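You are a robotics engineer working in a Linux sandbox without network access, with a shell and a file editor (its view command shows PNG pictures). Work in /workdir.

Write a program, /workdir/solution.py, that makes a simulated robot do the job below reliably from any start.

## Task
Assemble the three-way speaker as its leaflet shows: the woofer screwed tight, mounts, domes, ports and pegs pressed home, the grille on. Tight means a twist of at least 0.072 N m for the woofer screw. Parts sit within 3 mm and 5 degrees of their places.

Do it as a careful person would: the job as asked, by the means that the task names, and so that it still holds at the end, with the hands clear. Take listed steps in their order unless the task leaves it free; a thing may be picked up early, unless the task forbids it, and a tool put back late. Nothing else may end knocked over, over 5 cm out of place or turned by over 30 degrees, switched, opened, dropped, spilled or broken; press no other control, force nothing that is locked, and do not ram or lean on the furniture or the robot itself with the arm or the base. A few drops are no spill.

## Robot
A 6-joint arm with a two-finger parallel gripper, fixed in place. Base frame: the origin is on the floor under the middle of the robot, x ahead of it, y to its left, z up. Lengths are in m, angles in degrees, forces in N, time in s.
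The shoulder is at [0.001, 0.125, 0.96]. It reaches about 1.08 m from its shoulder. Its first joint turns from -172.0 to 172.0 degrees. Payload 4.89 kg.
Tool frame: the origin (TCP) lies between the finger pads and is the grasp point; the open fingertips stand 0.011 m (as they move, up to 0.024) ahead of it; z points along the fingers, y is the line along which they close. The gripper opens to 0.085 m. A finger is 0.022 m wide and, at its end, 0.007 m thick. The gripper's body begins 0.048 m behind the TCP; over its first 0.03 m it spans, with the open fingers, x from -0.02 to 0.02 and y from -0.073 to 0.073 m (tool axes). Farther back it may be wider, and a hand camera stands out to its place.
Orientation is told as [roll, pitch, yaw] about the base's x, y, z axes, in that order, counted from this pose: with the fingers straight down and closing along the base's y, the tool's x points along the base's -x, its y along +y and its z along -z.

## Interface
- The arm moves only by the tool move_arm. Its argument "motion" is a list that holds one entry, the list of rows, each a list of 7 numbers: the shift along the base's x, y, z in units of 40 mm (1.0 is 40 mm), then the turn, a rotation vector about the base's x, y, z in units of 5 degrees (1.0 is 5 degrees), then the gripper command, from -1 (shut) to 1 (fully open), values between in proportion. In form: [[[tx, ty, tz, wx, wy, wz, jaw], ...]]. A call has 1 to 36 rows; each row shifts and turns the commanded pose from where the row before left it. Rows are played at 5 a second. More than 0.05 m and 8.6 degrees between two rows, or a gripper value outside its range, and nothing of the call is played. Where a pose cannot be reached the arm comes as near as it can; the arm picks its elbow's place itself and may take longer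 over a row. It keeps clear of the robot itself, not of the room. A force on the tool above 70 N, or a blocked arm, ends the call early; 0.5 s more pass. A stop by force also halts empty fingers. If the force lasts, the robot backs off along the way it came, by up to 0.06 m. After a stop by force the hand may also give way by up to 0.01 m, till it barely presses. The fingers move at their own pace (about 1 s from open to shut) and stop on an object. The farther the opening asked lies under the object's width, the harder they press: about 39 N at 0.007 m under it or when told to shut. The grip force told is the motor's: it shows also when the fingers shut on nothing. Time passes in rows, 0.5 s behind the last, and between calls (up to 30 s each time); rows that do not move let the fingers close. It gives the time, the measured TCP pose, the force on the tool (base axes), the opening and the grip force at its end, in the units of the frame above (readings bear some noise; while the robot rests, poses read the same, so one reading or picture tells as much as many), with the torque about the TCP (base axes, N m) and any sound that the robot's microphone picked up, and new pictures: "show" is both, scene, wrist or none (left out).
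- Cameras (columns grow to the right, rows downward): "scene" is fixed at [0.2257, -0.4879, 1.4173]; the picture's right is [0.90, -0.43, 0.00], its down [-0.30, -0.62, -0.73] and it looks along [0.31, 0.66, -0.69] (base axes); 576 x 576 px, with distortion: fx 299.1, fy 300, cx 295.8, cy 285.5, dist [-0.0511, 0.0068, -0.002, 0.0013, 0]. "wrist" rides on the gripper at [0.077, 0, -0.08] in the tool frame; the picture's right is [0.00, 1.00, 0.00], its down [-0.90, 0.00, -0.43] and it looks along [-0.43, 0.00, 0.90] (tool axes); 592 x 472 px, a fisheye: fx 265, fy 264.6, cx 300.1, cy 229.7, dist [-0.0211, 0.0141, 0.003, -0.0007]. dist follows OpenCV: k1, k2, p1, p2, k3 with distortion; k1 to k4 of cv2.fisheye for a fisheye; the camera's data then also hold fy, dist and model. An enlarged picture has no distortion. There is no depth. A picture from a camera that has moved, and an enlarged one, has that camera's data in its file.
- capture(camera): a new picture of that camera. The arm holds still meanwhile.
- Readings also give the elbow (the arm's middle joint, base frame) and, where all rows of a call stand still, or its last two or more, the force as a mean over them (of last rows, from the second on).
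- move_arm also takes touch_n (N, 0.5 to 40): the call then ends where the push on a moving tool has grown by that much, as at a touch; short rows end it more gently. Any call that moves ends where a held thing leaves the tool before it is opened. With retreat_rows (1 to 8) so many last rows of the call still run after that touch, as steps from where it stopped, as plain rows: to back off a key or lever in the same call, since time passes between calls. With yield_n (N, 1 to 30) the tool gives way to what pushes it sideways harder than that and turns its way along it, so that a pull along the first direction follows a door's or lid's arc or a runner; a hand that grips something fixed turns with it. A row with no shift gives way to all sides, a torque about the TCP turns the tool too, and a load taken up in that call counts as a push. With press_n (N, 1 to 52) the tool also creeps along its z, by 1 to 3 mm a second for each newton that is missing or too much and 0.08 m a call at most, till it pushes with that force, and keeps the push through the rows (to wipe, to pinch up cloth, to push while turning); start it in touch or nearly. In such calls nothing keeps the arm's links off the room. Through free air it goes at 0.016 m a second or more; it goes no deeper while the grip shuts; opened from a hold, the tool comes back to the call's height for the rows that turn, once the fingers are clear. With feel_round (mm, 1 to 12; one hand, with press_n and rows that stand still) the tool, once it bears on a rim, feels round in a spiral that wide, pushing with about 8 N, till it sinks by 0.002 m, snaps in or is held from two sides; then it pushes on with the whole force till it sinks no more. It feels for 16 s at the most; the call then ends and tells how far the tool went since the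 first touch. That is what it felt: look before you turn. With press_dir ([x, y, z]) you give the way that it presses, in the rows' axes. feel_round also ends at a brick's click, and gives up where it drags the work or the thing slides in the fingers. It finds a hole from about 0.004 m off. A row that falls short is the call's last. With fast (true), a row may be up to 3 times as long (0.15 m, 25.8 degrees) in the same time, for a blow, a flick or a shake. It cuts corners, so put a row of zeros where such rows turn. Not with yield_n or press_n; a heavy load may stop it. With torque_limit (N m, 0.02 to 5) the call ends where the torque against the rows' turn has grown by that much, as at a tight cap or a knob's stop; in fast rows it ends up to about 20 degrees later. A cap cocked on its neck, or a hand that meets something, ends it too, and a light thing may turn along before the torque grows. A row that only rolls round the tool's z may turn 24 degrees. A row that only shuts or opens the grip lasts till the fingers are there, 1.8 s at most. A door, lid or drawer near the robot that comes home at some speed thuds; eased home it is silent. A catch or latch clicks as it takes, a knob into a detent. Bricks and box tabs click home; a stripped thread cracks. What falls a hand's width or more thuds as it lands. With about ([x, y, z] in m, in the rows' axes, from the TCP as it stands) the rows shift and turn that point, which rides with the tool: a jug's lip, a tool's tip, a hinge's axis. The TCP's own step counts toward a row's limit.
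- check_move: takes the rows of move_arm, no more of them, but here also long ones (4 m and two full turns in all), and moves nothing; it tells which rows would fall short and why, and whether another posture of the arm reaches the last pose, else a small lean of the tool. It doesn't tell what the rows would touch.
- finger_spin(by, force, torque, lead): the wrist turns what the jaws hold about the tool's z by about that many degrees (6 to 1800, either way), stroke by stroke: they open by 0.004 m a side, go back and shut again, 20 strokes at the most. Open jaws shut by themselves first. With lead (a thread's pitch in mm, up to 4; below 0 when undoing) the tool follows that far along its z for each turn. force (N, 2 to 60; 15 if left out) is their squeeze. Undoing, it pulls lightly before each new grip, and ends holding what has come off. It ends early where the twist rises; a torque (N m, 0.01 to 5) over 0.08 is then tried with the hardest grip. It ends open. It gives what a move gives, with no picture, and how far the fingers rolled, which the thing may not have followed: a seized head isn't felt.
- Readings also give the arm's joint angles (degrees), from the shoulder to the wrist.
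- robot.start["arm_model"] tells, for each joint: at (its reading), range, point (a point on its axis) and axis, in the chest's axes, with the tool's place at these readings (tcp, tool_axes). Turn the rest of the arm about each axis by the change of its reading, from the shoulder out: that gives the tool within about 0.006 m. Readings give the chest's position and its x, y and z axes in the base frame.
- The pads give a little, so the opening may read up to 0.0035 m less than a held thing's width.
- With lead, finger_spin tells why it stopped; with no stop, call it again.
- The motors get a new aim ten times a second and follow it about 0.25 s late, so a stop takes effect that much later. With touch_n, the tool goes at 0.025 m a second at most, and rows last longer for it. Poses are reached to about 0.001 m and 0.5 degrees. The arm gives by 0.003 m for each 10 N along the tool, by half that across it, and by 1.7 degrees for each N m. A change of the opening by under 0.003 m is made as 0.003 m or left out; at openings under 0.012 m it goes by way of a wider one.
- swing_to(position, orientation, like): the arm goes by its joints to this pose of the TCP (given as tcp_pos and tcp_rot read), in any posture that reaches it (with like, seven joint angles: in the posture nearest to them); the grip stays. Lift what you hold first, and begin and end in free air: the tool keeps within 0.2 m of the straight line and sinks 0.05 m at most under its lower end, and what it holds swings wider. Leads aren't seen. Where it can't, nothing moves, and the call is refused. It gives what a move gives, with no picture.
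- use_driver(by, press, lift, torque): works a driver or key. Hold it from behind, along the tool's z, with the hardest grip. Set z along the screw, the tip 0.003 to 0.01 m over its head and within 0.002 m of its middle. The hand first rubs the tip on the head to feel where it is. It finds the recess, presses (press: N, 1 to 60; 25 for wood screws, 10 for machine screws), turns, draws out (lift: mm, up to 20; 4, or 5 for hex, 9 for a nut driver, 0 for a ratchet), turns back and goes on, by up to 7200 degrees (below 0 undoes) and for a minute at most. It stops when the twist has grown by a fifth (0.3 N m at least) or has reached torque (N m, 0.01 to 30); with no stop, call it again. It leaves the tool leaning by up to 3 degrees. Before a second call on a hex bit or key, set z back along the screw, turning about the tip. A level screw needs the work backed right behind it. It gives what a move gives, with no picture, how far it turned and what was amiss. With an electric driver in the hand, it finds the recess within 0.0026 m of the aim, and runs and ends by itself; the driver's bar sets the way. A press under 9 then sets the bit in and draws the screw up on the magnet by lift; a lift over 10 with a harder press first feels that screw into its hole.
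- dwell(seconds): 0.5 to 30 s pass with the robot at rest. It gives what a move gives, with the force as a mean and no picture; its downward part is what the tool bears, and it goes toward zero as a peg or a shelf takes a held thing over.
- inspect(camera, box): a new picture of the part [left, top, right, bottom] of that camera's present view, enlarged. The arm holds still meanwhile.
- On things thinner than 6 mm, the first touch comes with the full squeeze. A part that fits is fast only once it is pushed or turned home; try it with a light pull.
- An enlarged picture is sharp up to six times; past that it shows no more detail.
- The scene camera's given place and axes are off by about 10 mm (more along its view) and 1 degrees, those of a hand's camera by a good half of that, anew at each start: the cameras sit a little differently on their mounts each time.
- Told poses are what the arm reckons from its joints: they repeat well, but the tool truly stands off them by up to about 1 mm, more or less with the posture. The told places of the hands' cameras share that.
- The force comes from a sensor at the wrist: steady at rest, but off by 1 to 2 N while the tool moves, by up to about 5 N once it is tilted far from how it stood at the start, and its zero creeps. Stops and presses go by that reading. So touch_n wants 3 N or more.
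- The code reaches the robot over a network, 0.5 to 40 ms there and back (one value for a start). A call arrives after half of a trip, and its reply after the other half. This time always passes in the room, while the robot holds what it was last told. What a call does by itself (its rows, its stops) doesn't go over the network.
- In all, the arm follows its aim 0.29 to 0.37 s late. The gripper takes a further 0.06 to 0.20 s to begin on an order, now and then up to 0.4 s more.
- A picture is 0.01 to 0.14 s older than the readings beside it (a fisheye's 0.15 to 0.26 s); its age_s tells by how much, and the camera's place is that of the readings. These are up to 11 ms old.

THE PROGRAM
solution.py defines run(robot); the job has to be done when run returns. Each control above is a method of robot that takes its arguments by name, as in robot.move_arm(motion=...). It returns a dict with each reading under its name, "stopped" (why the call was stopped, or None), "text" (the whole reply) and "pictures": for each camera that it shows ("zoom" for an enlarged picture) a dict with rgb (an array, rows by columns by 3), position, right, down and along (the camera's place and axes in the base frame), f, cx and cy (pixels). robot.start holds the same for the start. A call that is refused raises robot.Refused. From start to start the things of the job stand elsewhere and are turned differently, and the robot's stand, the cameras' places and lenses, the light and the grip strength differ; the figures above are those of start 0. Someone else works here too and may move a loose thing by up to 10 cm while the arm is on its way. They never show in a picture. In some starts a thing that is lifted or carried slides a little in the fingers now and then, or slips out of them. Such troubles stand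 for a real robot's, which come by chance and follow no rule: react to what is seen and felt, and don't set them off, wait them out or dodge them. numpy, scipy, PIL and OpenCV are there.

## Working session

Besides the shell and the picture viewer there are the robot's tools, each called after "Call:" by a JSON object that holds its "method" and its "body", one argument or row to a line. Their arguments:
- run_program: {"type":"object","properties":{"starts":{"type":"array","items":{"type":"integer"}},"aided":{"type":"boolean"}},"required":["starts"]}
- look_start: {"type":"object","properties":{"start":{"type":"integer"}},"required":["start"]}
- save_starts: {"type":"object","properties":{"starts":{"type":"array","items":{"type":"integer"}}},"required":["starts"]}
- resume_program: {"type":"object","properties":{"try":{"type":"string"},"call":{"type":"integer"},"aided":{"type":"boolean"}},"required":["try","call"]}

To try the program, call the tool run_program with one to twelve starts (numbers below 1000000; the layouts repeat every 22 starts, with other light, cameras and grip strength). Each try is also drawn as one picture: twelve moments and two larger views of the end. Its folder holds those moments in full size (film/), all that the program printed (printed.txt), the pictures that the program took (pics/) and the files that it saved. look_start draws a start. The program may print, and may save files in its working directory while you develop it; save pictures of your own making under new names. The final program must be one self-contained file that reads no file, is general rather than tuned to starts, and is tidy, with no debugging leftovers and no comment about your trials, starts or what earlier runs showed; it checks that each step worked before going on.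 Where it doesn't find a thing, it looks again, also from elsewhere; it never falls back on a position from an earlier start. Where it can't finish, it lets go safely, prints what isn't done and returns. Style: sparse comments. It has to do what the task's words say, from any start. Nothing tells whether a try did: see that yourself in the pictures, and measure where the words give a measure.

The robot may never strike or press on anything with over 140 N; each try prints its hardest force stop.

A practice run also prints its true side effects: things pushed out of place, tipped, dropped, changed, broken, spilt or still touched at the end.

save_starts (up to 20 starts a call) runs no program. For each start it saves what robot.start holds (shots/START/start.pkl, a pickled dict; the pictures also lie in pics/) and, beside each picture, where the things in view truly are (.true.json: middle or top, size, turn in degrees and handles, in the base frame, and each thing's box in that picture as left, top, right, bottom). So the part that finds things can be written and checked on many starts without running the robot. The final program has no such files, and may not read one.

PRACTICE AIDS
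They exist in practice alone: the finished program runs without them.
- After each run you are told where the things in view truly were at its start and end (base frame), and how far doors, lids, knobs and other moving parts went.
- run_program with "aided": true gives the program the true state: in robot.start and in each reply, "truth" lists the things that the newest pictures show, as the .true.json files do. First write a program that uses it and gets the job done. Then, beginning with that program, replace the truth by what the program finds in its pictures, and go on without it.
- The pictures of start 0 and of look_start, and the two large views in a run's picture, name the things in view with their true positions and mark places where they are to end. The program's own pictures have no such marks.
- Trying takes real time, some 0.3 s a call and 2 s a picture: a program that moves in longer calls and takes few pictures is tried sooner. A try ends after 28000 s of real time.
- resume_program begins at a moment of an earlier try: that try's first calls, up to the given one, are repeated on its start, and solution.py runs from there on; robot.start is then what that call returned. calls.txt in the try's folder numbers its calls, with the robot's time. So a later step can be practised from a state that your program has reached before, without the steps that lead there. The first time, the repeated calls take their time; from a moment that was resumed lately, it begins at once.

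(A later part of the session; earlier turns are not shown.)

```bash
cd /workdir; cat src/a_base.py src/d_kit.py src/e_arm.py
```

```text
"""Assembles the three-way speaker: woofer, screws, mounts, domes, ports, pegs and grille, in that order."""
import math
from contextlib import suppress
from dataclasses import dataclass, field
from functools import cache, cached_property
from itertools import product
from operator import itemgetter

import cv2
import numpy as np
from scipy import ndimage
from scipy.cluster.vq import kmeans2
from scipy.optimize import least_squares
from scipy.spatial.transform import Rotation

UP = np.array([0.0, 0.0, 1.0])
FINGERS_DOWN = np.diag([-1.0, 1.0, -1.0])
MAX_OPENING = 0.085
DEGREE = math.pi / 180
second = itemgetter(1)
inverse = np.linalg.inv


class Trouble(Exception):
    """A step that did not work out and may be tried again."""


# ---------------------------------------------------------------- geometry

def vec(*values):
    return np.array(values, float)


def dot(a, b):
    return np.einsum("...i,...i->...", a, b)


def norm(v):
    return np.sqrt(dot(v, v))


def unit(v):
    return v / np.maximum(norm(v), 1e-12)[..., None]


def level(v):
    return v * vec(1, 1, 0)


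def ramp(value, zero, one):
    return np.clip((value - zero) / (one - zero), 0, 1)


def turn(rotvec):
    return Rotation.from_rotvec(rotvec).as_matrix()


def rotvec_of(matrix):
    return Rotation.from_matrix(matrix).as_rotvec()


def heading(angle):
    return np.stack([np.cos(angle), np.sin(angle), np.zeros_like(angle)], -1)


def azimuth(v):
    return np.arctan2(v[..., 1], v[..., 0])


def wrap(angle, period=2 * math.pi):
    return (angle + period / 2) % period - period / 2


def angle_between(a, b):
    return np.arccos(np.clip(dot(unit(a), unit(b)), -1, 1))


def align(a, b):
    """The smallest rotation that takes direction a to direction b."""
    return turn(unit(np.cross(a, b)) * angle_between(a, b)[..., None])


def pose(rotation=np.eye(3), position=np.zeros(3)):
    T = np.zeros(np.broadcast_shapes(np.shape(rotation)[:-2], np.shape(position)[:-1]) + (4, 4))
    T[..., :3, :3], T[..., :3, 3], T[..., 3, 3] = rotation, position, 1
    return T


def spun(angle, position=np.zeros(3)):
    return pose(turn(np.multiply.outer(angle, UP)), position)


def apply(T, points):
    """Points moved by one pose, or by each of many poses."""
    points = np.asarray(points, float)
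    offset = T[..., None, :3, 3] if T.ndim > 2 and points.ndim > 1 else T[..., :3, 3]
    return points @ np.swapaxes(T[..., :3, :3], -1, -2) + offset


def shifted(T, offset):
    return pose(T[..., :3, :3], T[..., :3, 3] + offset)


def swivelled(T, rotation, pivot):
    return pose(rotation, pivot) @ shifted(T, -pivot)


def axes(z, x):
    """The rotation with this z axis and an x axis as near to the given one as can be."""
    z = unit(z)
    x = unit(x - z * dot(x, z)[..., None])
    return np.stack(np.broadcast_arrays(x, np.cross(z, x), z), -1)


def between(A, B, shares):
    rotation = turn(np.multiply.outer(shares, rotvec_of(B[:3, :3] @ A[:3, :3].T))) @ A[:3, :3]
    return pose(rotation, A[:3, 3] + np.multiply.outer(shares, B[:3, 3] - A[:3, 3]))


def gap(A, B):
    cosine = ((A[..., :3, :3] * B[..., :3, :3]).sum((-1, -2)) - 1) / 2
    return norm(B[..., :3, 3] - A[..., :3, 3]), np.arccos(np.clip(cosine, -1, 1))


def lookup(image, uv, border=0.0):
    """Bilinear samples of an image at pixel positions of any shape."""
    flat = np.clip(uv.reshape(-1, 2), -9, 9999).astype(np.float32)
    count = len(flat)
    flat = np.concatenate([flat, np.zeros((256 - count % 256, 2), np.float32)]).reshape(-1, 256, 2)
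    values = cv2.remap(image, flat, None, cv2.INTER_LINEAR, borderValue=(border,) * 4)
    return values.reshape(-1, *image.shape[2:])[:count].reshape(uv.shape[:-1] + image.shape[2:])


# ---------------------------------------------------------------- the kit

@dataclass(eq=False)
class Kind:
    name: str
    shape: Shape
    colour: str
    count: int = 1
    seats: list = ()            # where it ends up, in mm in the cabinet's frame
    travel: float = 0.0         # from the mouth of its hole to its seat
    release: tuple = ()         # how far above its seat it may be let go, best first
    grips: tuple = ()           # (height along its axis, width there)
    straddle: tuple = ()        # (height, opening) at which the fingertips bear on it
    spare_grips: tuple = ()     # these serve only to move it

    @cached_property
    def rests(self):
        """The poses in which it can rest on a level surface; the first is how it is laid out."""
        if not isinstance(self.shape, Lathe):
            return [pose()]
        lying, inverted = self.shape.lying(), pose(FINGERS_DOWN, UP * self.shape.height)
        return [lying, pose(), inverted] if self.shape.height > self.shape.width else [pose(), lying, inverted]


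def cup(body, flange, bore, height):
    return Lathe((0, 0), (body - 1, 0), (body, 1), (body, height - 6), (flange, height - 6), (flange, height),
                 (bore, height), (bore, 3), (0, 3))


def dome(body, flange, recess, height):
    return Lathe((0, 0), (body - 1, 0), (body, 1), (body, height - 8), (flange, height - 8), (flange, height - 1),
                 (flange - 1, height), (recess, height), (recess - 1.5, height - 1.5), (0, height - 1.5))


def block(length, pitch, radius):
    return Board((length, 37, 20), [(pitch * (k - 1.5), 0, radius) for k in range(4)])


PEG_HOLES = [(126 * sx, 66 * sy) for sx, sy in CORNERS]
SCREW_HOLES = [(-62 + 37 * sx, 37 * sy) for sx, sy in CORNERS]
PORT_HOLES = [(68, 49), (68, -49)]
CABINET_HOLES = ([(x, y, 4.1) for x, y in PEG_HOLES] + [(x, y, 2.5) for x, y in SCREW_HOLES]
                 + [(x, y, 13.1) for x, y in PORT_HOLES] + [(-62, 0, 38.2), (24, 0, 26.1), (100, 0, 18.1)])

CABINET = Kind("cabinet", Board((280, 160, 76), CABINET_HOLES, symmetry=1), "wood")
BLOCKS = [Kind("peg block", block(172, 42, 4.4), "wood"), Kind("screw block", block(141, 34, 2.8), "wood")]
WOOFER = Kind("woofer", Woofer(), "grey", 1, [(-62, 0, 32.5)], 0.0435, (0.0,), [(0.056, 0.02)])
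SCREW = Kind("screw", Lathe((0, 0), (1.8, 0), (2.4, 0.6), (2.4, 16), (4.5, 16), (4.5, 18.9), (3.3, 20.1), (0, 20.1)),
             "steel", 4, [(x, y, 64) for x, y in SCREW_HOLES], 0.016, (0.0085, 0.0105), [(0.0172, 0.009)], (),
             [(0.004, 0.0048)])
MOUNTS = [Kind("midrange mount", cup(26, 30, 23, 40), "black", 1, [(24, 0, 42)], 0.034, (0.003, 0.012),
               [(0.038, 0.06)], (0.040, 0.042)),
          Kind("tweeter mount", cup(18, 22, 15, 30), "black", 1, [(100, 0, 52)], 0.024, (0.003, 0.012),
               [(0.028, 0.044)], (0.030, 0.028))]
DOMES = [Kind("midrange dome", dome(22.5, 28, 17, 34), "grey", 1, [(24, 0, 56)], 0.026, (0.003, 0.012),
              [(0.031, 0.056)], (0.034, 0.037)),
         Kind("tweeter dome", dome(14.5, 20, 12, 24), "grey", 1, [(100, 0, 66)], 0.016, (0.003, 0.008),
              [(0.021, 0.04)], (0.024, 0.025))]
PORT = Kind("port", Lathe((10, 0), (12, 0), (13, 1), (13, 45), (17.5, 45), (17.5, 53), (10, 53)), "grey", 2,
            [(x, y, 31) for x, y in PORT_HOLES], 0.045, (0.003, 0.012, 0.022), [(0.049, 0.035)], (0.053, 0.02),
            [(0.012, 0.026), (0.028, 0.026)])
PEG = Kind("peg", Lathe((0, 0), (3.1, 0), (3.9, 0.8), (3.9, 10), (6.9, 10), (6.9, 40), (2.9, 40), (2.9, 48), (1.2, 51),
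                        (0, 51)),
           "brass", 4, [(x, y, 66) for x, y in PEG_HOLES], 0.010, (0.003,), [(0.026, 0.0138), (0.034, 0.0138)],
           (0.040, 0.0085), [(0.017, 0.0138), (0.004, 0.0078), (0.045, 0.0058)])
GRILLE = Kind("grille", Board((280, 160, 10), [(x, y, 3.3) for x, y in PEG_HOLES],
                              [(0, 29.3 * k, 112, 10.3) for k in range(-2, 3)]),
              "walnut", 1, [(0, 0, 106)], 0.011, (0.0,), [(0.006, 0.038)], (0.010, 0.022))
PARTS = [WOOFER, SCREW, *MOUNTS, *DOMES, PORT, PEG, GRILLE]


@dataclass(eq=False)
class Thing:
    kind: Kind
    T: np.ndarray
    seat: np.ndarray = None     # its seat in the cabinet's frame, once it is in its hole
    views: list = field(default_factory=list)

    @property
    def centre(self):
        return apply(self.T, self.kind.shape.middle)

    @property
    def skin(self):
        return apply(self.T, self.kind.shape.skin)

    @property
    def lying(self):
        return abs(self.T[2, 2]) < 0.7

    def distance(self, points):
        return self.kind.shape.distance(apply(inverse(self.T), points))

    def unhidden(self, points, eye):
        ray = unit(eye - points)
        keep = norm(np.cross(self.centre - points, ray)) > self.kind.shape.radius
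        if not keep.all():
            keep[~keep] = self.kind.shape.unhidden(apply(inverse(self.T), points[~keep]), apply(inverse(self.T), eye))
        return keep


# ---------------------------------------------------------------- the robot's own shape

CAMERA_MOUNT = pose(axes(vec(-0.4305, 0, 0.9026), vec(0, 1, 0)), vec(0.077, 0, -0.08))
PAD_WIDTH = 0.022


def fingertip(opening):
    """How far the fingertips stand ahead of the TCP."""
    return np.interp(opening, [0, 0.012, 0.02, 0.04, 0.06, 0.085], [0.0241, 0.0244, 0.0242, 0.0225, 0.0189, 0.0111])


@cache
def hand_balls(opening):
    """Centres and radii, in the tool's frame, of balls that fill the fingers and the hand."""
    half, tip = opening * 500, fingertip(opening) * 1000
    pad = [(x, y, 0, 0) for x in (-11, -5.5, 0, 5.5, 11) for y in (0, 7.2)]
    pad += [(x, y, -z, 0) for x in (-11, 11) for y in (0, 7.2) for z in (5, 10, 16, 24)]
    pad += [(x, 3.6, -z, 3.6) for x in (-7.4, 0, 7.4) for z in (3.6, 9, 15, 22, 30)]
    carrier = [(x, y, -z, 0) for x in (-7, 0, 7) for y, z in ((12, 5.5), (13.7, 9), (13.7, 14), (13.7, 20), (13.7, 27))]
    joint = [(x, y, -z, 8) for x in (-5.5, 5.5) for y, z in ((7, 33), (14.5, 42), (24, 50))]
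    finger = np.array(pad + carrier + joint) + (0, half, tip, 0)
    links = [np.linspace((x, half + 7, tip - 46, 9), (x, 13, -78, 9), 3) for x in (-12, 12)]
    links.append(np.linspace((0, half + 24, tip - 54, 14), (0, max(54, 44 + half / 2.2), -82, 14), 3))
    side = np.vstack([finger, *links])
    palm = [(0, y, z, 23) for y in (-22, 0, 22) for z in (-68, -88)]
    body = [(0, 0, -z, 42) for z in (118, 145, 172, 200)] + [(79, 0, -96, 23), (52, 0, -106, 12), (-35, 0, -97, 25)]
    balls = np.vstack([side, side * (1, -1, 1, 1), palm, body]) / 1000
    return balls[:, :3], balls[:, 3]


def hide_hand(view, opening):
    tool = view.told @ inverse(CAMERA_MOUNT)
    points, radii = hand_balls(round(opening, 4))
    cube = np.array(list(product((-1, 1), repeat=3)))
    boxes = apply(tool, points)[:, None] + (0.85 * radii[:, None, None] + 0.0015) * cube @ tool[:3, :3].T
    in_pad = radii < 0.004
    for side in (1, -1):
        view.cover(view.clear, boxes[(radii == 0) & (points[:, 1] * side > 0)].reshape(-1, 3), 0)
        view.cover(view.clear, boxes[~in_pad & (radii < 0.015) & (points[:, 1] * side > 0)
                                     & (points[:, 2] > -0.1)].reshape(-1, 3), 0)
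    view.cover(view.clear, apply(tool, cube * (0.022, 0.075, 0.03) + (0, 0, -0.076)), 0)


class Kinematics:
    LIMITS = np.array([[-168, 168], [-93, 110], [14, 158], [-62, 268], [15, 165], [-171, 171]]) * DEGREE
    BALL_RADII = np.repeat([0.052, 0.05, 0.05, 0.052, 0.06], [2, 3, 3, 6, 1])

    def __init__(self, start):
        model = start["arm_model"]
        points, spindles = np.array(model["point"]), np.array(model["axis"])
        across = unit(spindles[1])
        self.base = points[0] + np.array(start["chest position"])
        self.upper = norm(np.cross(points[3] - points[1], across))
        self.fore = norm(np.cross(points[4] - points[3], across))
        self.offset = (points[5] - points[0]) @ across
        self.link = abs((points[6] - points[5]) @ spindles[5])
        self.hand = abs((np.array(model["tcp"]) - points[5]) @ spindles[6])

    def solve(self, T):
        """Joint angles for tool poses, and which of the poses can be reached."""
        x, z = T[..., :3, 0], T[..., :3, 2]
        wrist = T[..., :3, 3] - self.hand * z - self.base
        radius = np.maximum(norm(wrist[..., :2]), self.offset)
        q1 = wrap(azimuth(wrist) - np.arcsin(self.offset / radius))
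        out, across = heading(q1), heading(q1 + math.pi / 2)
        link = unit(np.cross(z, across))
        a, h = dot(wrist - self.link * link, out), (wrist - self.link * link)[..., 2]
        bend = np.clip((a * a + h * h - self.upper ** 2 - self.fore ** 2) / (2 * self.upper * self.fore), -1, 1)
        q3 = np.arccos(bend)
        q2 = np.arctan2(a, h) - np.arctan2(self.fore * np.sin(q3), self.upper + self.fore * bend)
        q4 = q2 + q3 + np.arctan2(link[..., 2], dot(link, out))
        q6 = np.arctan2(dot(np.cross(x, link), z), -dot(link, x))
        joints = np.stack([q1, q2, q3, q4, angle_between(z, across), q6], -1)
        within = (joints > self.LIMITS[:, 0]) & (joints < self.LIMITS[:, 1])
        return joints, within.all(-1) & (radius > 0.3)

    def chain(self, joints):
        q1, q2, q3, q4, q5, q6 = np.moveaxis(joints[..., None], -2, 0)
        out, across = heading(q1[..., 0]), heading(q1[..., 0] + math.pi / 2)
        upper, fore, link = (out * np.sin(a) + UP * np.cos(a) for a in (q2, q2 + q3, q2 + q3 - q4 + math.pi / 2))
        z = np.cross(across, link) * np.sin(q5) + across * np.cos(q5)
        elbow = self.base + self.upper * upper
        inner = elbow + self.fore * fore
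        middle = inner + self.offset * across
        outer = middle + self.link * link
        x = -link * np.cos(q6) - np.cross(z, link) * np.sin(q6)
        return pose(axes(z, x), outer + self.hand * z), (elbow, inner, middle, outer), (across, link, z)

    def forward(self, joints):
        return self.chain(joints)[0]

    def path(self, stops):
        """Tool poses, one for each row, that lead through these poses by the joints; None if one is out of reach."""
        joints, ok = self.solve(np.array(stops))
        if not ok[1:-1].all():
            return None
        path = []
        for a, b in zip(joints, joints[1:]):
            fine = self.forward(np.linspace(a, b, 25))
            shift, angle = gap(fine[:-1], fine[1:])
            effort = np.r_[0, np.cumsum(np.maximum(shift / 0.046, angle / (8 * DEGREE)))]
            if effort[-1] > 0.01:
                marks = np.linspace(0, effort[-1], math.ceil(effort[-1]) + 1)
                shares = np.interp(marks, effort, np.linspace(0, 1, 25))
                path += list(self.forward(a + np.r_[shares[1:], 1][:, None] * (b - a)))
        return np.array(path + [stops[-1]])

    def balls(self, joints):
        """Centres of balls that fill the wrist and the forearm."""
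        _, (elbow, inner, middle, outer), (across, link, z) = self.chain(joints)
        centres = [outer - 0.015 * z, outer + 0.03 * z, middle - 0.015 * link, middle + 0.02 * link,
                   middle + 0.055 * link, inner - 0.015 * across, inner + 0.03 * across, inner + 0.08 * across]
        return np.stack(centres + [inner + (elbow - inner) * k / 7 for k in range(1, 8)], -2)
```

```bash
cd /workdir; cat src/f_bench.py
```

```text
# ---------------------------------------------------------------- what is on the bench

def grid(xs, ys, zs):
    return np.stack(np.meshgrid(xs, ys, zs, indexing="ij"), -1)


@cache
def templates(kind, rest):
    """The cell size, the height of the outline, and (yaw, kernel) of a kind seen from above."""
    shape, T = kind.shape, kind.rests[rest]
    lying = abs(T[2, 2]) < 0.7
    cell, margin = np.clip(shape.radius / 12, 0.001, 0.004), max(0.003, 0.1 * min(shape.width, 0.1))
    span = np.arange(-int((shape.radius + margin) / cell), int((shape.radius + margin) / cell) + 1) * cell
    skin, middle = apply(T, shape.skin), apply(T, shape.middle)
    spread = norm(skin[:, :2] - middle[:2])
    height = middle[2] if lying else skin[spread > 0.85 * spread.max(), 2].max()
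    period, steps = (2 * math.pi, 20) if lying else (2 * math.pi / max(shape.symmetry, 1), 1)
    if shape.symmetry:
        steps = int(period * shape.radius / 0.018) + 1
    levels = np.linspace(0, 2 * middle[2], 13) if isinstance(shape, Lathe) else [height - 0.001]
    points, kernels = grid(span, span, levels), []
    for yaw in np.arange(steps) * period / steps:
        distance = shape.distance(apply(inverse(spun(yaw) @ shifted(T, -level(middle))), points)).min(-1)
        inside, around = distance <= 0.0002, (distance > cell / 2) & (distance < margin + cell / 2)
        kernels.append((yaw, (inside / inside.sum() - around / around.sum()).astype(np.float32)))
    return cell, height, kernels


def landing(eye, points, height):
    """Where the lines of sight through these points meet a level plane."""
    return eye + (points - eye) * ((eye[2] - height) / np.maximum(eye[2] - points[..., 2:], 1e-6))


def sightings(kind, rest, view, support, overhang=None):
    """(pose, score) of the places where a picture looks like this kind resting on the support."""
    cell, height, kernels = templates(kind, rest)
    below = view.eye[2] - support(view.eye[None])[0]
    middle = view.eye + view.camera[:3, 2] * below / max(-view.camera[2, 2], 0.4)
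    extent = min(400 * view.pixel_size(middle), 0.8)
    span = np.linspace(-extent, extent, 40)
    coarse = grid(middle[0] + span, middle[1] + span, middle[2:]).reshape(-1, 3)
    coarse = coarse[view.sees(coarse)]
    if not len(coarse):
        return []
    low, high = coarse.min(0) - kind.shape.radius, coarse.max(0) + kind.shape.radius
    spots = grid(np.arange(low[0], high[0], cell), np.arange(low[1], high[1], cell), [0.0])[:, :, 0]
    spots[..., 2] = support(spots)
    image = view.shows(kind.colour, spots + UP * height)
    if image.sum() < 0.3 * (kernels[0][1] > 0).sum():
        return []
    floor = image * overhang(view, spots + UP * height) if overhang else 0 * image
    scores = np.array([cv2.filter2D(image - floor, -1, kernel, borderType=cv2.BORDER_CONSTANT)
                       + (0.55 * cv2.filter2D(floor, -1, np.maximum(kernel, 0)) if floor.any() else 0)
                       for _, kernel in kernels])
    best, which = scores.max(0), scores.argmax(0)
    peaks = np.argwhere((best > 0.3) & (best >= ndimage.maximum_filter(best, len(kernels[0][1]) // 3 | 1)))
    T = shifted(kind.rests[rest], -level(apply(kind.rests[rest], kind.shape.middle)))
    return [(spun(kernels[which[i, j]][0], spots[i, j]) @ T, best[i, j]) for i, j in peaks]


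def find_cabinet(views):
    """The cabinet's pose, at whatever height the bench is."""
    found = []
    for view, height in product(views, np.arange(0.6, 0.9, 0.03)):
        seen = sightings(CABINET, 0, view, lambda spots: np.full(spots.shape[:-1], height))
        found += [(T, score, view) for T, score in seen]
    fits = []
    for T, _, view in sorted(found, key=second, reverse=True)[:8]:
        for half_turn in (0, math.pi):
            fits.append(fit(CABINET.shape, T @ spun(half_turn), [view], on_plane(0.01, 0.05, 0.02)))
    T, quality = max(fits, key=second, default=(None, 0))
    return T if quality > 0.65 else None


def share_of(material, points, views):
    return float(np.median([view.shows(material, points).sum() / max(view.sees(points).sum(), 1) for view in views]))


def match_colour(thing, views, twists):
    """The pose near the thing's own at which the most of it has its colour in all the pictures."""
    arms, random = thing.skin[::len(thing.skin) // 80 + 1] - thing.centre, np.random.default_rng(0)
    states = np.zeros((1, len(twists)))
    for scatter in (1, 0.5, 0.25, 0.12):
        states = np.repeat(states, 600 // len(states), 0)
        states = states + scatter * random.normal(size=states.shape)
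        moves = states @ twists
        points = apply(pose(turn(moves[:, 3:]), thing.centre + moves[:, :3]), arms)
        score = sum(np.where(view.sees(points), view.shows(thing.kind.colour, points), 0.7).mean(1) for view in views)
        states = states[np.argsort(0.004 * dot(states, states) - score)[:15]]
    return twisted(thing.T, states[0] @ twists, thing.centre)


class Bench:
    """The bench top, the things on it that are recognised, and the space that the others may fill."""
    CELL, SPAN, TALLEST = 0.006, 0.78, 0.33

    def __init__(self, cabinet, base, views):
        self.cabinet, self.things, self.base, self.top = cabinet, [cabinet], base, cabinet.T[2, 3]
        span = np.arange(-0.9, 0.9, 0.01)
        spots = grid(cabinet.T[0, 3] + span, cabinet.T[1, 3] + span, [self.top])[:, :, 0]
        votes = sum(view.shows("mat", spots) for view in views)
        labels, _ = ndimage.label(ndimage.binary_opening(votes > 1.5, np.ones((3, 3))))
        mat = spots[labels == np.bincount(labels[labels > 0]).argmax()]
        corners = cv2.boxPoints(cv2.minAreaRect(mat[:, :2].astype(np.float32)))
        along = max(corners[1] - corners[0], corners[2] - corners[1], key=norm)
        back = unit(vec(-along[1], along[0], 0))
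        back *= np.sign(back @ (cabinet.centre - base))
        front, rear = np.percentile((mat - cabinet.T[:3, 3]) @ back, [0.1, 99.9])
        self.frame = pose(axes(UP, np.cross(back, UP)), cabinet.T[:3, 3] + back * front)
        self.depth = rear - front
        self.origin = vec(-self.SPAN, -0.06, 0)
        self.voxels = grid(*(np.arange(low, high, self.CELL) for low, high in
                             zip(self.origin, (self.SPAN, self.depth + 0.03, self.TALLEST + 0.06))))
        self.filled = self.field = None
        self.refuted = []

    def move_cabinet(self, T):
        change = T @ inverse(self.cabinet.T)
        for thing in self.things:
            if thing.seat is not None or thing is self.cabinet:
                thing.T = change @ thing.T

    def holds(self, points, margin=0.0):
        local = apply(inverse(self.frame), points)
        return (local[..., 1] > margin) & (local[..., 1] < self.depth - margin) & (np.abs(local[..., 0]) < self.SPAN)

    def overhang(self, view, points):
        """Which of the points are seen against the floor."""
        return apply(inverse(self.frame), landing(view.eye, points, self.top))[..., 1] < 0.003

    def spots(self, pitch, margin=0.0):
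        """A grid over the bench top."""
        local = grid(np.arange(-self.SPAN, self.SPAN, pitch), np.arange(margin, self.depth - margin, pitch), [0.0])
        return apply(self.frame, local.reshape(-1, 3))

    def tiles(self):
        """The middles of patches that together cover the bench round the cabinet, in an order to visit them."""
        spots = self.spots(0.01)
        spots = spots[(norm(spots - self.cabinet.centre) < 0.6) & (norm(level(spots - self.base)) < 1.08)]
        tiles, _ = kmeans2(spots, len(spots) // 500 + 1, 30, minit="++", seed=1)
        bearings = wrap(azimuth(tiles - self.base) - azimuth(self.cabinet.centre - self.base))
        return list(tiles[np.argsort(np.where(norm(level(tiles - self.base)) > 0.8, bearings, 9 - bearings))])

    def seated(self, kind):
        return [thing for thing in self.things if thing.kind is kind and thing.seat is not None]

    def loose(self, kind):
        return [thing for thing in self.things if thing.kind is kind and thing.seat is None]

    def board_under(self, points, skip=None):
        """The height of the bench, or of the board, under these points."""
        heights = np.full(points.shape[:-1], self.top)
        for thing in self.things:
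            if isinstance(thing.kind.shape, Board) and thing is not skip:
                x, y, _ = np.moveaxis(np.abs(apply(inverse(thing.T), points)), -1, 0)
                over = (x < thing.kind.shape.half[0]) & (y < thing.kind.shape.half[1])
                heights[over] = np.maximum(heights[over], thing.T[2, 3] + thing.kind.shape.height)
        return heights

    def carve(self, views):
        """Keeps as clutter the space through which no picture shows the mat or a recognised thing."""
        points = apply(self.frame, self.voxels.reshape(-1, 3))
        left = np.flatnonzero(self.voxels[..., 2].ravel() < self.TALLEST)
        balance = np.zeros(len(points), np.int8)
        for view in views:
            known = np.zeros(view.clear.shape, np.float32)
            for thing in sorted(self.things, key=lambda thing: thing.centre[2]):
                if view.sees(thing.skin).any():
                    view.cover(known, thing.skin, float(thing.skin[:, 2].max()))
            mat = cv2.erode((view.colour("mat") > 127).astype(np.uint8), np.ones((2, 2), np.uint8))
            layers = np.dstack([view.clear, mat, cv2.dilate(known, np.ones((5, 5), np.uint8))]).astype(np.float32)
            here = points[left]
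            clear, mat, known = lookup(layers, np.round(view.project(here))).T
            behind = landing(view.eye, here, self.top)
            seen = (clear > 0) & (here[:, 2] < view.eye[2])
            told = seen & (apply(inverse(self.frame), behind)[:, 1] > 0.015)
            balance[left] += np.where(known > 0, -1 * (here[:, 2] > known), 1).astype(np.int8) * told
            left = left[~(seen & (mat > 0) & self.holds(behind, -0.02))]
        filled = np.zeros(self.voxels.shape[:3], bool)
        filled.flat[left] = balance[left] >= 2
        footprint = ndimage.binary_opening(filled[..., 1:3].all(-1), np.ones((2, 2)))
        labels, _ = ndimage.label(filled & ndimage.binary_dilation(footprint)[..., None])
        self.filled = (labels > 0) & np.isin(labels, labels[footprint, 1])
        self.filled |= self.voxels[..., 1] > self.depth
        self.measure_clutter()

    def unclutter(self, things):
        """Drops the small heaps of clutter that have turned out to be these things."""
        labels, _ = ndimage.label(self.filled)
        spots = apply(self.frame, self.voxels[self.filled])
        away = np.min([norm(level(spots - thing.centre)) - thing.kind.shape.radius for thing in things], 0)
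        self.filled &= np.isin(labels, labels[self.filled][away > 0.03])
        self.measure_clutter()

    def measure_clutter(self):
        self.field = ((ndimage.distance_transform_edt(~self.filled) - 0.5) * self.CELL).astype(np.float32)

    def clearance(self, points, radii, skip=(), cap=0.02):
        """For each row of balls, the least gap to the clutter and the things; the bench top is left out."""
        index = (apply(inverse(self.frame), points).reshape(-1, 3) - self.origin) / self.CELL
        gaps = ndimage.map_coordinates(self.field, index.T, order=1, mode="nearest")
        radii = np.broadcast_to(radii, points.shape[:-1]).ravel()
        gaps = np.minimum(gaps + np.maximum(-index[:, 1], 0) * self.CELL - radii, cap)
        flat = points.reshape(-1, 3)
        low = np.flatnonzero(flat[:, 2] - radii < self.top + 0.14)
        spots, reach = flat[low].astype(np.float32), (radii[low] + cap).astype(np.float32)
        for thing in self.things:
            if thing not in skip:
                offsets = spots - thing.centre.astype(np.float32)
                near = low[np.einsum("ij,ij->i", offsets, offsets) < (reach + thing.kind.shape.radius) ** 2]
                gaps[near] = np.minimum(gaps[near], thing.distance(flat[near]) - radii[near])
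        return gaps.reshape(points.shape[:-1]).min(-1)

    def best_views(self, thing, views, count=3):
        others = [other for other in self.things if other is not thing]
        probes = thing.skin[::max(len(thing.kind.shape.skin) // 24, 1)]
        ranked = []
        for view in views:
            shown = view.sees(probes)
            for other in others if shown.any() else ():
                shown &= other.unhidden(probes + UP * 0.002, view.eye)
            if shown.mean() > 0.4:
                ranked.append((view.pixel_size(thing.centre) / shown.mean() ** 2, len(ranked), view))
        return [view for cost, _, view in sorted(ranked)[:count] if cost < 3 * min(ranked)[0]]

    def neighbours(self, thing, margin=0.0):
        return [other for other in self.things if other is not thing
                and norm(other.centre - thing.centre) < other.kind.shape.radius + thing.kind.shape.radius + margin]

    def perched(self, thing):
        return thing.lying and self.board_under(thing.skin, thing).max() > self.top + 0.005

    def refit(self, thing, views, slide, spin, afresh=False):
        """Fits a resting thing to the pictures; gives its pose and the share of its outline that was found."""
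        shape, starts = thing.kind.shape, [thing.T]
        twists = on_plane(slide, spin if thing.lying or shape.symmetry else 1e-6, 1e-6)
        wider = on_plane(0.15 * shape.radius, 0.15, 1e-6)
        ray, across = unit(views[0].eye - thing.centre), unit(np.cross(UP, thing.T[:3, 2]))
        if self.perched(thing):
            twists = np.vstack([twists, freedoms([ray * 0.0015], [across * 0.08])])
            wider = np.vstack([wider, freedoms([ray * 0.008], [across * 0.25])])
        if afresh and thing.lying:
            starts.append(match_colour(thing, views, wider))
            starts += [swivelled(T, turn(math.pi * unit(UP - T[:3, 2] * T[2, 2])), apply(T, shape.middle)) for T in starts]
        T, quality = max((fit(shape, T, views, twists, self.neighbours(thing, 0.06)) for T in starts), key=second)
        sunk = max(self.top - apply(T, shape.skin)[:, 2].min(), 0)
        return shifted(T, ray * sunk / max(ray[2], 0.5)), quality

    def footing(self, thing, views):
        """How much of what surrounds a thing is the mat or a board."""
        around = thing.centre + 1.15 * thing.kind.shape.radius * heading(np.arange(0, 6.28, 0.2))
        on_board = np.mean(self.board_under(around, thing) > self.top + 0.005)
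        return max(share_of("mat", around, views), on_board * self.perched(thing))

    def overlaps(self, thing):
        return any((other.distance(thing.skin) < -0.002).mean() > 0.12 or norm(other.centre - thing.centre) < 0.006
                   for other in self.neighbours(thing))

    def missing(self, kind):
        return kind.count - sum(thing.kind is kind for thing in self.things)

    def matches(self, kind, rest, views):
        """(thing, score) for the likeliest places of a kind in the pictures."""
        small, radius = kind.shape.width < 0.03, kind.shape.radius
        seen = [(T, score, view) for view in views if (view.fisheye is None) == small
                for T, score in sightings(kind, rest, view, self.board_under, self.overhang)]
        least_quality, least_footing = (0.18, 0.55) if kind is SCREW else (0.42, 0.1)
        tried, budget = [centre for other, centre in self.refuted if other is kind], 2 * self.missing(kind) + 5
        for T, score, view in sorted(seen, key=second, reverse=True):
            thing = Thing(kind, T)
            if (any(norm(thing.centre - centre) < 0.7 * radius for centre in tried) or not self.holds(thing.centre, -0.01)
                    or self.footing(thing, [view]) < least_footing or self.overlaps(thing)):
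                continue
            thing.views = [view] + [other for other in self.best_views(thing, views) if other is not view][:2]
            slide, spin = 0.0008 + 0.03 * radius, min(0.1, 0.005 / radius)
            thing.T, quality = self.refit(thing, thing.views, slide, spin)
            if thing.lying and quality > 0.12 and share_of(kind.colour, thing.skin, thing.views) > 0.2:
                thing.T, quality = self.refit(thing, thing.views, slide, spin, afresh=True)
            footing, remote = self.footing(thing, thing.views), max(norm(thing.centre - self.cabinet.centre) - 0.5, 0)
            likeness = share_of(kind.colour, thing.skin, thing.views)
            DEBUG.detail(kind.name, thing.centre, round(score, 2), round(quality, 2), round(footing, 2), round(likeness, 2))
            if quality > least_quality and footing > least_footing and likeness > 0.3:
                yield thing, score + quality - (1 - footing) * (kind is SCREW) - 2 * remote
            tried.append(thing.centre)
            budget -= 1
            if not budget:
                return

    def detect(self, kinds, views, rest=0):
        """Adds the best matches of these kinds to the things, as far as any are missing."""
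        found = [entry for kind in kinds if self.missing(kind) and rest < len(kind.rests)
                 for entry in self.matches(kind, rest, views)]
        for thing, _ in sorted(found, key=second, reverse=True):
            if self.missing(thing.kind) and not self.overlaps(thing):
                self.things.append(thing)
```

```bash
cd /workdir; cat src/g_plan.py src/h_drive.py
```

```text
# ---------------------------------------------------------------- planning

HOVER = 0.06
STEEPEST = 68 * DEGREE
SPINS = np.arange(24) * 15 * DEGREE
# Spots on the pads, in mm from their side and from their tip, and the cost of so small a bite.
BITES = {11: 0, 7: 0.08, 4.5: 0.25, 3.7: 0.4, 3: 0.55, 2.4: 0.9}
USUAL_SPOTS = [(11, bite) for bite in (11, 7, 4.5, 3.7, 3)] + [(bite, bite) for bite in (7, 4.5, 3)]
ALL_SPOTS = list(product((11, 7, 4.5, 3, 2.4), (7, 4.5, 3.7, 3, 2.4)))


@dataclass(eq=False)
class Grasp:
    G: np.ndarray               # the tool's pose in the thing's frame
    width: float
    opening: float
    cost: float


def pad_on(point, rotation, opening, across=0.0, depth=0.0):
    """The tool pose that has a spot of the pads, counted from the middle of their tips, at this point."""
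    return pose(rotation, point - rotation @ vec(across, 0, fingertip(opening) - depth))


def tilted(angle):
    """The hand leaning by this angle; its camera is on the lower side where the angle is positive."""
    return turn(vec(0, -angle, 0)) @ FINGERS_DOWN


def lowest_point(tool, opening):
    points, radii = hand_balls(opening)
    return (apply(tool, points)[..., 2] - radii).min(-1)


def way_out(tools):
    """The steepest way up that lies in the plane of the pads."""
    closing = tools[..., :3, 1]
    return unit(UP - closing * closing[..., 2:])


def symmetries(shape):
    return spun(np.arange(shape.symmetry) * 2 * math.pi / shape.symmetry if shape.symmetry else SPINS)


@cache
def grasps(kind, awkward=False):
    """Grasps that suit the fitting of a part, or awkward ones that will do to fetch it out of a corner."""
    shape, turned = kind.shape, isinstance(kind.shape, Lathe)
    tilts = np.arange(-21, 22) * 7.5 * DEGREE if turned else np.arange(-7, 8) * 6 * DEGREE
    twirls = SPINS[:6] if shape.symmetry == 4 else [0.0]
    grips = [*kind.grips, *kind.spare_grips] if awkward else kind.grips
    holds = [(UP * height, width, turn(UP * twirl) @ tilted(tilt), 0.3 * (tilt < -0.2))
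             for (height, width), tilt, twirl in product(grips, tilts, twirls)]
    if awkward and turned and shape.height > shape.width:
        lying = kind.rests[0][:3, :3]
        length = round(float(np.ptp([shape.profile @ (side * lying[0, 0], lying[0, 2]) for side in (1, -1)])) / 1000, 4)
        holds += [(shape.middle, length, lying.T @ turn(UP * side * math.pi / 2) @ tilted(tilt), 0.4)
                  for side, tilt in product((1, -1), tilts[14:-14])]
    spots = {(side * (11 - edge), depth, BITES[edge] + BITES[depth])
             for (edge, depth), side in product(ALL_SPOTS if awkward else USUAL_SPOTS, (1, -1))}
    found = []
    for (point, width, rotation, cost), (slack, slack_cost) in product(holds, ((0.011, 0), (0.005, 0.7))):
        opening = round(width + slack, 4)
        Gs = np.array([pad_on(point, rotation, width, across / 1000, depth / 1000) for across, depth, _ in spots])
        shut, spread = ((shape.distance(apply(Gs, points)) - radii).min(1)
                        for points, radii in map(hand_balls, (width, opening)))
        found += [Grasp(G, width, opening, cost + slack_cost + spot[2])
                  for G, spot, free in zip(Gs, spots, (spread > 0.0012) & (shut > -0.0008)) if free]
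    return found


def blindness(grasp):
    """The cost of a grasp with which the camera sees the part's hole too nearly edge on."""
    eye = (grasp.G @ CAMERA_MOUNT)[:3, 3]
    return 3 * ramp(angle_between(eye, UP), 66 * DEGREE, 86 * DEGREE)


class Planner:
    def __init__(self, kinematics, bench):
        self.kinematics, self.bench = kinematics, bench

    def gaps(self, tools, joints, opening, skip=(), load=None, cap=0.01):
        """For each tool pose, how near the hand, its load and the wrist come to anything but the bench top."""
        points, radii = hand_balls(opening)
        if load is not None:
            points, radii = np.vstack([points, load]), np.r_[radii, np.zeros(len(load))]
        points = np.concatenate([apply(tools, points), self.kinematics.balls(joints)], 1)
        radii = np.r_[radii, self.kinematics.BALL_RADII]
        return self.bench.clearance(points, radii, skip, cap), (points[..., 2] - radii).min(1) - self.bench.top

    def prices(self, tools, openings, skip=(), touching=False, rise=HOVER):
        """The cost of working at each tool pose with the fingers at these openings; infinite where it can't be."""
        shape, tools = tools.shape[:-2], tools.reshape(-1, 4, 4)
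        costs = np.full(len(tools), np.inf)
        lean = angle_between(tools[:, :3, 2], -UP)
        joints, ok = self.kinematics.solve(tools)
        ok &= (lean < STEEPEST) & self.kinematics.solve(shifted(tools, rise * way_out(tools)))[1]
        floor = -0.0003 if touching else 0.001
        ok[ok] = lowest_point(tools[ok], min(openings)) > self.bench.top + floor
        costs[ok] = (0.5 * (lean / (45 * DEGREE)) ** 2 + 0.6 * ramp(joints[:, 2], 35 * DEGREE, 14 * DEGREE)
                     + 2 * np.abs(tools[:, 2, 1]))[ok]
        for opening in sorted(openings, reverse=True):
            for part in np.array_split(np.flatnonzero(ok), ok.sum() // 1500 + 1) if ok.any() else ():
                around, above = self.gaps(tools[part], joints[part], opening, skip, cap=0.006)
                ok[part] = (around > 0.0004) & (above > floor)
                costs[part] += (0.6 * ramp(around, 0.006, 0.0004) + 0.6 * ramp(around, 0.0018, 0.0004)
                                + 0.2 * ramp(above, 0.003, 0.001) * (not touching))
        return np.where(ok, costs, np.inf).reshape(shape)

    def table(self, options, poses, thing, rise=HOVER):
        """Prices for each of these grasps with the thing at each of these poses."""
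        costs = np.full((len(options), len(poses)), np.inf)
        for openings in {(grasp.width, grasp.opening) for grasp in options}:
            rows = [k for k, grasp in enumerate(options) if (grasp.width, grasp.opening) == openings]
            tools = poses @ np.array([options[k].G for k in rows])[:, None]
            costs[rows] = self.prices(tools, openings, [thing], thing.kind is SCREW, rise)
        return costs

    def effort(self, A, tools):
        travel = np.abs(self.kinematics.solve(tools)[0] - self.kinematics.solve(A)[0])
        return 0.08 * travel.max(-1) + 0.02 * travel.sum(-1)

    def picks(self, thing, here, awkward=False):
        """(grasp, cost, the thing's pose as the grasp has it) for every way of taking a thing, cheapest first."""
        options, T = grasps(thing.kind, awkward), thing.T
        if thing.lying:
            T = pose(axes(T[:3, 2], -UP), T[:3, 3])
        poses = T @ symmetries(thing.kind.shape)
        costs = self.table(options, poses, thing) + self.effort(here, poses @ np.array([g.G for g in options])[:, None])
        found = [(grasp, row.min() + grasp.cost, poses[row.argmin()]) for grasp, row in zip(options, costs)]
        return sorted((entry for entry in found if np.isfinite(entry[1])), key=second)

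    def seatings(self, kind, seat):
        """The poses in which a part may be let go over its seat, and the cost of each."""
        poses = [self.bench.cabinet.T @ pose(position=seat + UP * rise) @ symmetries(kind.shape) for rise in kind.release]
        return np.concatenate(poses), np.repeat(0.8 * np.arange(len(poses)), len(poses[0]))

    def transfer(self, thing, picks, targets, target_costs):
        """The cheapest (pick, cost, target) that takes a thing to one of the target poses, or None."""
        best = None
        for first in range(0, len(picks), 40):
            batch = picks[first:first + 40]
            if best and batch[0][1] > best[1]:
                break
            costs = self.table([pick[0] for pick in batch], targets, thing, thing.kind.travel + 0.02) + target_costs
            for (grasp, cost, start), row in zip(batch, costs):
                if np.isfinite(row.min()):
                    row = row + cost + self.effort(start @ grasp.G, targets @ grasp.G)
                    if not best or row.min() < best[1]:
                        best = (grasp, cost, start), row.min(), targets[row.argmin()]
        return best

    def parking(self, thing, count=6):
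        """Free places on the bench, within easy reach and not far from the thing."""
        bench, radius = self.bench, thing.kind.shape.radius
        spots = bench.spots(0.02, radius + 0.02)
        room = bench.clearance(spots[:, None] + UP * 0.012, radius, [thing], cap=0.08)
        costs = (-25 * room + 2 * norm(spots - thing.centre) + 3 * norm(spots - bench.cabinet.centre)
                 + 4 * np.abs(norm(level(spots - bench.base)) - 0.66))
        costs[(room < 0.012) | (norm(level(spots - thing.centre)) < 0.03)] = np.inf
        while count and np.isfinite(costs.min()):
            spot, count = spots[costs.argmin()], count - 1
            costs[norm(spots - spot) < 0.07] = np.inf
            yield spot

    def restings(self, kind, spot):
        """Poses in which a part can be put down at a spot, its top toward the robot first."""
        toward = azimuth(self.bench.base - spot)
        for rest in kind.rests[:1 if kind.rests[0][2, 2] < 0.7 else 2]:
            rest = shifted(rest, -level(apply(rest, kind.shape.middle)))
            for yaw in (0, 45, -45, 90, -90) if kind.shape.symmetry or rest[2, 2] < 0.7 else (0,):
                yield spun(toward + yaw * DEGREE, spot + UP * 0.0005) @ rest

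    def direct(self, thing, seat, here):
        picks = [(grasp, cost + blindness(grasp), T) for grasp, cost, T in self.picks(thing, here)]
        return self.transfer(thing, sorted(picks, key=second), *self.seatings(thing.kind, seat))

    def relay(self, thing, picks, seat=None):
        """A transfer to a free place; with a seat, its cost includes that of going on from there to the seat."""
        plans, before = [], thing.T
        for spot in self.parking(thing) if picks else ():
            for T in self.restings(thing.kind, spot):
                poses = T @ symmetries(thing.kind.shape)
                plan = self.transfer(thing, picks[:40], poses, np.zeros(len(poses)))
                if plan and seat is None:
                    return plan
                if plan:
                    thing.T = T
                    onward, thing.T = self.direct(thing, seat, plan[2] @ plan[0][0].G), before
                    plans += [(plan[0], 0.5 * plan[1] + onward[1], plan[2])] if onward else []
            if len(plans) > 3:
                break
        return min(plans, key=second, default=None)

    def course(self, thing, seat, here, patience):
        """The next transfer for a thing and whether it leads to the seat; a relay has to save more than `patience`."""
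        plan = self.direct(thing, seat, here)
        if plan and plan[1] < 2.5 + patience:
            return plan, True
        picks = self.picks(thing, here)
        if not picks or picks[0][1] > 1.5:
            picks = self.picks(thing, here, awkward=True)
        relay = self.relay(thing, picks, seat)
        return (plan, True) if plan and (not relay or plan[1] < relay[1] + patience) else (relay, False)

    def viewpoint(self, target, distance, here, opening, skip=(), load=None, unlike=None):
        """A tool pose from which the camera has a clear view of the target."""
        rays = np.array([UP * math.cos(tilt) + heading(bearing) * math.sin(tilt)
                         for tilt, bearing in product(vec(8, 22, 36, 50) * DEGREE, SPINS[::2])])
        sight = target + rays[:, None] * np.linspace(0.03, distance, 14)[:, None]
        costs = 1.5 * angle_between(rays, UP) + 3 * (self.bench.clearance(sight, 0.004, skip) < 0)
        if unlike is not None:
            costs += 2.5 * ramp(angle_between(rays, unlike - target), 35 * DEGREE, 15 * DEGREE)
        cameras = pose(axes(-rays[:, None], heading(SPINS[::2])), (target + rays * distance)[:, None])
        tools = (cameras @ inverse(CAMERA_MOUNT)).reshape(-1, 4, 4)
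        joints, ok = self.kinematics.solve(tools)
        ok &= np.minimum(*self.gaps(tools, joints, opening, skip, load, cap=0.03)) > 0.02
        costs = np.where(ok, np.repeat(costs, cameras.shape[1]) + 2 * self.effort(here, tools), np.inf)
        if not ok.any():
            raise Trouble("no place to look from")
        return tools[costs.argmin()]

    def route(self, A, B, opening, skip=(), load=None, upright=None):
        """The tool's poses, row by row, on a free way from A to B; `upright` is a tool axis to keep near plumb."""
        def raised(T, height, pull):
            return shifted(T, UP * max(height - T[2, 3], 0) + pull * unit(level(self.bench.base - T[:3, 3])))

        def least_gaps(tools):
            return np.minimum(*self.gaps(tools, self.kinematics.solve(tools)[0], opening, skip, load, cap=0.035))

        heights = self.bench.top + vec(0.1, 0.14, 0.18, 0.23, 0.29, 0.36, 0.44)
        ways = [[A, B]] + [[A, raised(A, h, 0), raised(B, h, 0), B] for h in heights]
        ways += [[A, raised(A, min(h, A[2, 3] + 0.04), 0), raised(A, h, pull), raised(B, h, pull),
                  raised(B, min(h, B[2, 3] + 0.04), 0), B] for pull, h in product((0.06, 0.14, 0.25), heights)]
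        ends, judged = least_gaps(np.array([A, B])), []
        for way in ways:
            path = self.kinematics.path(way)
            if path is None:
                continue
            gaps = least_gaps(path)
            away = [norm(path[:, :3, 3] - T[:3, 3]) + 0.1 * gap(path, T)[1] for T in (A, B)]
            near_ends = np.minimum(*(end - 0.3 * abs(end) - 0.001 + 0.2 * run for end, run in zip(ends, away)))
            margin = np.where(gaps >= near_ends, 0.03, gaps).min()
            if upright is not None and angle_between(path[:, :3, :3] @ upright, UP).max() > 25 * DEGREE:
                margin = min(margin, 0.006)
            if margin > 0.022:
                return path
            judged.append((path, margin))
        path, margin = max(judged, key=second, default=(None, 0))
        if margin < 0.004:
            raise Trouble("no free way")
        return path

    def bearing(self, frames, opening, here, skip=()):
        """The tool pose in which the fingertips bear on the origin of one of these level frames."""
        G = np.array([pad_on(np.zeros(3), tilted(tilt), opening, np.sign(tilt) * PAD_WIDTH / 2)
                      for tilt in vec(0, 12, -12, 22, -22, 32, -32, 42, -42) * DEGREE])
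        tools = (frames @ G[:, None]).reshape(-1, 4, 4)
        costs = (self.prices(shifted(tools, UP * 0.003), [opening], skip, rise=0.035) + self.effort(here, tools)
                 + 3 * angle_between(tools[:, :3, 2], -UP))
        if not np.isfinite(costs.min()):
            raise Trouble("the fingertips cannot be brought to bear")
        return tools[costs.argmin()]

    def stroke(self, screw, foot, opening):
        """The tool pose, fingertips at a screw's foot, from which it turns the farthest clockwise, and how far."""
        yaws, options = -np.arange(48) * 7.5 * DEGREE, []
        for tilt in vec(0, 6, -6, 10, -10, 14, -14, 19, -19, 24, -24) * DEGREE:
            G = pad_on(np.zeros(3), tilted(tilt), opening, np.sign(tilt) * (PAD_WIDTH / 2 - 0.0025))
            tools = spun(yaws, foot - UP * lowest_point(G, opening)) @ G
            free = np.isfinite(self.prices(shifted(tools, UP * 0.0025), [opening], [screw], rise=0.025))
            runs = [np.argmin(np.r_[np.roll(free, -first), False]) for first in range(len(free))]
            sweep = (max(runs) - 1) * 7.5 * DEGREE
            options.append(((tools[np.argmax(runs)], sweep), min(sweep, 2.0) - 2.5 * abs(tilt) - 9 * (sweep < 0.5)))
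        (tool, sweep), _ = max(options, key=second)
        if sweep < 0.5:
            raise Trouble("the screw cannot be reached to turn it")
        return tool, sweep


# ---------------------------------------------------------------- driving the arm

def straight(A, B, step=0.045):
    shift, angle = gap(A, B)
    count = max(math.ceil(max(shift / step, angle / (8 * DEGREE))), 1)
    return list(between(A, B, np.arange(1, count + 1) / count))


class Arm:
    def __init__(self, robot):
        self.robot, self.kinematics = robot, Kinematics(robot.start)
        self.lens, self.opening = Lens(mat_tint([robot.start["pictures"]["wrist"]])), MAX_OPENING
        self.biases = [np.zeros(3)]
        self.read(robot.start)
        self.fisheye = self.view(robot.start["pictures"]["wrist"])
        self.aim = self.T

    def read(self, reply):
        self.reply, self.width = reply, round(float(np.clip(reply["grip_width"], 0, MAX_OPENING)), 4)
        rotation = Rotation.from_euler("xyz", reply["tcp_rot"], degrees=True).as_matrix() @ FINGERS_DOWN
        self.T = pose(rotation, reply["tcp_pos"] + np.median(self.biases[-25:], 0))

    def view(self, picture):
        view = View(picture, self.lens)
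        hide_hand(view, self.width)
        self.T = view.told @ inverse(CAMERA_MOUNT)
        self.biases.append(self.T[:3, 3] - self.reply["tcp_pos"])
        DEBUG.keep(picture, self)
        return view

    def wide(self):
        return self.view(self.robot.capture(camera="wrist")["pictures"]["wrist"])

    def zoom(self, point, radius):
        self.fisheye.told = self.T @ CAMERA_MOUNT
        rim = self.fisheye.project(point + radius * heading(np.arange(4) * math.pi / 2) @ self.fisheye.told[:3, :3].T)
        size = vec(*self.fisheye.clear.shape[::-1]) - 1
        low = np.clip(rim.min(0), 0, size - 40)
        box = np.r_[low, np.clip(rim.max(0), low + 40, size)]
        return self.view(self.robot.inspect(camera="wrist", box=box.round().astype(int).tolist())["pictures"]["zoom"])

    def move(self, poses, **guards):
        """Plays a row for each pose; gives the reason for a stop."""
        for first in range(0, len(poses), 36):
            chain = np.array([self.aim, *poses[first:first + 36]])
            turns = rotvec_of(chain[1:, :3, :3] @ np.swapaxes(chain[:-1, :3, :3], 1, 2))
            jaws = np.full(len(turns), np.clip(2 * self.opening / MAX_OPENING - 1, -1, 1))
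            rows = np.column_stack([np.diff(chain[:, :3, 3], axis=0) / 0.04, turns / (5 * DEGREE), jaws])
            self.read(self.robot.move_arm(motion=[rows.round(5).tolist()], **guards))
            DEBUG.move(self, chain, guards)
            # Rows go on from the arm's own aim, about which its true pose scatters; a stop resets that aim.
            shift, angle = gap(self.T, chain[-1])
            astray = self.reply["stopped"] or shift > 0.0013 or angle > DEGREE
            self.aim = self.T if astray else between(chain[-1], self.T, 0.3 * (np.abs(rows[:, :6]).max() > 1e-4))
            if self.reply["stopped"]:
                break
        return self.reply["stopped"]

    def glide(self, poses):
        """Moves through free air and comes to rest."""
        stop = self.move([*poses, poses[-1]])
        if stop or gap(self.T, poses[-1])[0] > 0.006:
            raise Trouble(stop or "the arm fell short")

    def settle(self, B, weights, tolerance):
        """Aims at B again until the tool is that near, along the axes that count."""
        for _ in range(4):
            if norm((self.T - B)[:3, 3] * weights) > tolerance:
                self.move([B])

    def shift(self, offset):
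        self.glide(straight(self.aim, shifted(self.aim, offset)))

    def lower(self, B, force, way=UP, gently=0.006):
        """Lines up with B and comes down to it along `way`; gives the distance left where it meets something."""
        height = max((self.aim - B)[:3, 3] @ way, 0.001)
        above, near = (shifted(B, way * rise) for rise in (height, min(height, gently)))
        poses = straight(self.aim, above) + straight(above, near, 0.02) + straight(near, B, 0.0015)
        stop = self.move([*poses, B], touch_n=force)
        return max((self.T - B)[:3, 3] @ way, 1e-6) if stop else 0.0

    def push(self, force):
        """Presses straight down and eases off; tells whether something snapped home."""
        self.move([self.aim] * 7, press_n=force, press_dir=[0, 0, -1])
        snapped = "snap" in str(self.reply.get("heard"))
        DEBUG("push", snapped, self.width, self.reply["ft_force"])
        self.move([shifted(self.aim, UP * 0.016)])
        return snapped

    def grip(self, opening):
        if abs(opening - self.opening) > 0.001:
            self.opening = opening
            self.move([self.aim])


class Ratchet:
    """Turns a screw with the fingertips, stroke by stroke, just clear of the face that its head closes on."""
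    OPENING, LEAD, CLEARANCE, STEP = 0.016, 0.0008, 0.0004, 23 * DEGREE

    def __init__(self, arm, start, foot):
        self.arm, self.start, self.foot = arm, start, foot
        self.angle = 0.0

    def poses(self, first, last, step, rise):
        turns = turn(np.outer(np.linspace(first, last, math.ceil(abs(last - first) / step) + 1), -UP))
        return shifted(swivelled(self.start, turns, self.foot), UP * rise)

    def stroke(self, angle, torque, step=STEP):
        """Takes a new grip and turns, drawn down by the thread; tells whether the screw withstood that torque."""
        arm, rise = self.arm, self.CLEARANCE + self.LEAD * angle / (2 * math.pi)
        back, forth = self.poses(self.angle, 0, self.STEP, rise), self.poses(0, angle, step, rise)
        arm.opening = self.OPENING
        arm.move([arm.aim, *back], fast=True)
        arm.settle(forth[0], UP, 0.00026)
        arm.opening = 0.0
        stop = arm.move(forth @ inverse(forth[0]) @ arm.aim, torque_limit=torque, fast=True)
        turned = -azimuth((arm.T[:3, :3] @ self.start[:3, :3].T)[:, 0])
        self.angle = max((turned + 0.1) % (2 * math.pi) - 0.1, 0.0)
        arm.aim = arm.aim if stop else shifted(forth[-1], -UP * self.LEAD * angle / (2 * math.pi))
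        DEBUG("stroke", round(self.angle / DEGREE), "of", round(angle / DEGREE), torque, stop and stop[:40], arm.width, "clear", (arm.T[2, 3] - self.start[2, 3]) * 1000, "M", arm.reply["moment"], "F", arm.reply["ft_force"], arm.reply.get("heard"))
        return "torque" in str(stop) and self.gripping and arm.T[2, 3] > self.start[2, 3] + 0.0001

    @property
    def gripping(self):
        return abs(self.arm.width - SCREW.shape.width) < 0.002

    def tighten(self, sweep):
        """Runs the screw in and turns it hard; tells whether it then stands the twist that counts as tight."""
        short, slowly = min(sweep, 36 * DEGREE), 4 * DEGREE
        for _ in range(math.ceil(8 * 2 * math.pi / sweep)):
            if not self.stroke(sweep, 0.07) and self.gripping:
                continue
            if self.stroke(short, 0.08, slowly):
                self.stroke(short, 0.115, slowly)
                if self.stroke(short, 0.08, slowly):
                    return True
            if not self.gripping:
                break
        return False
```

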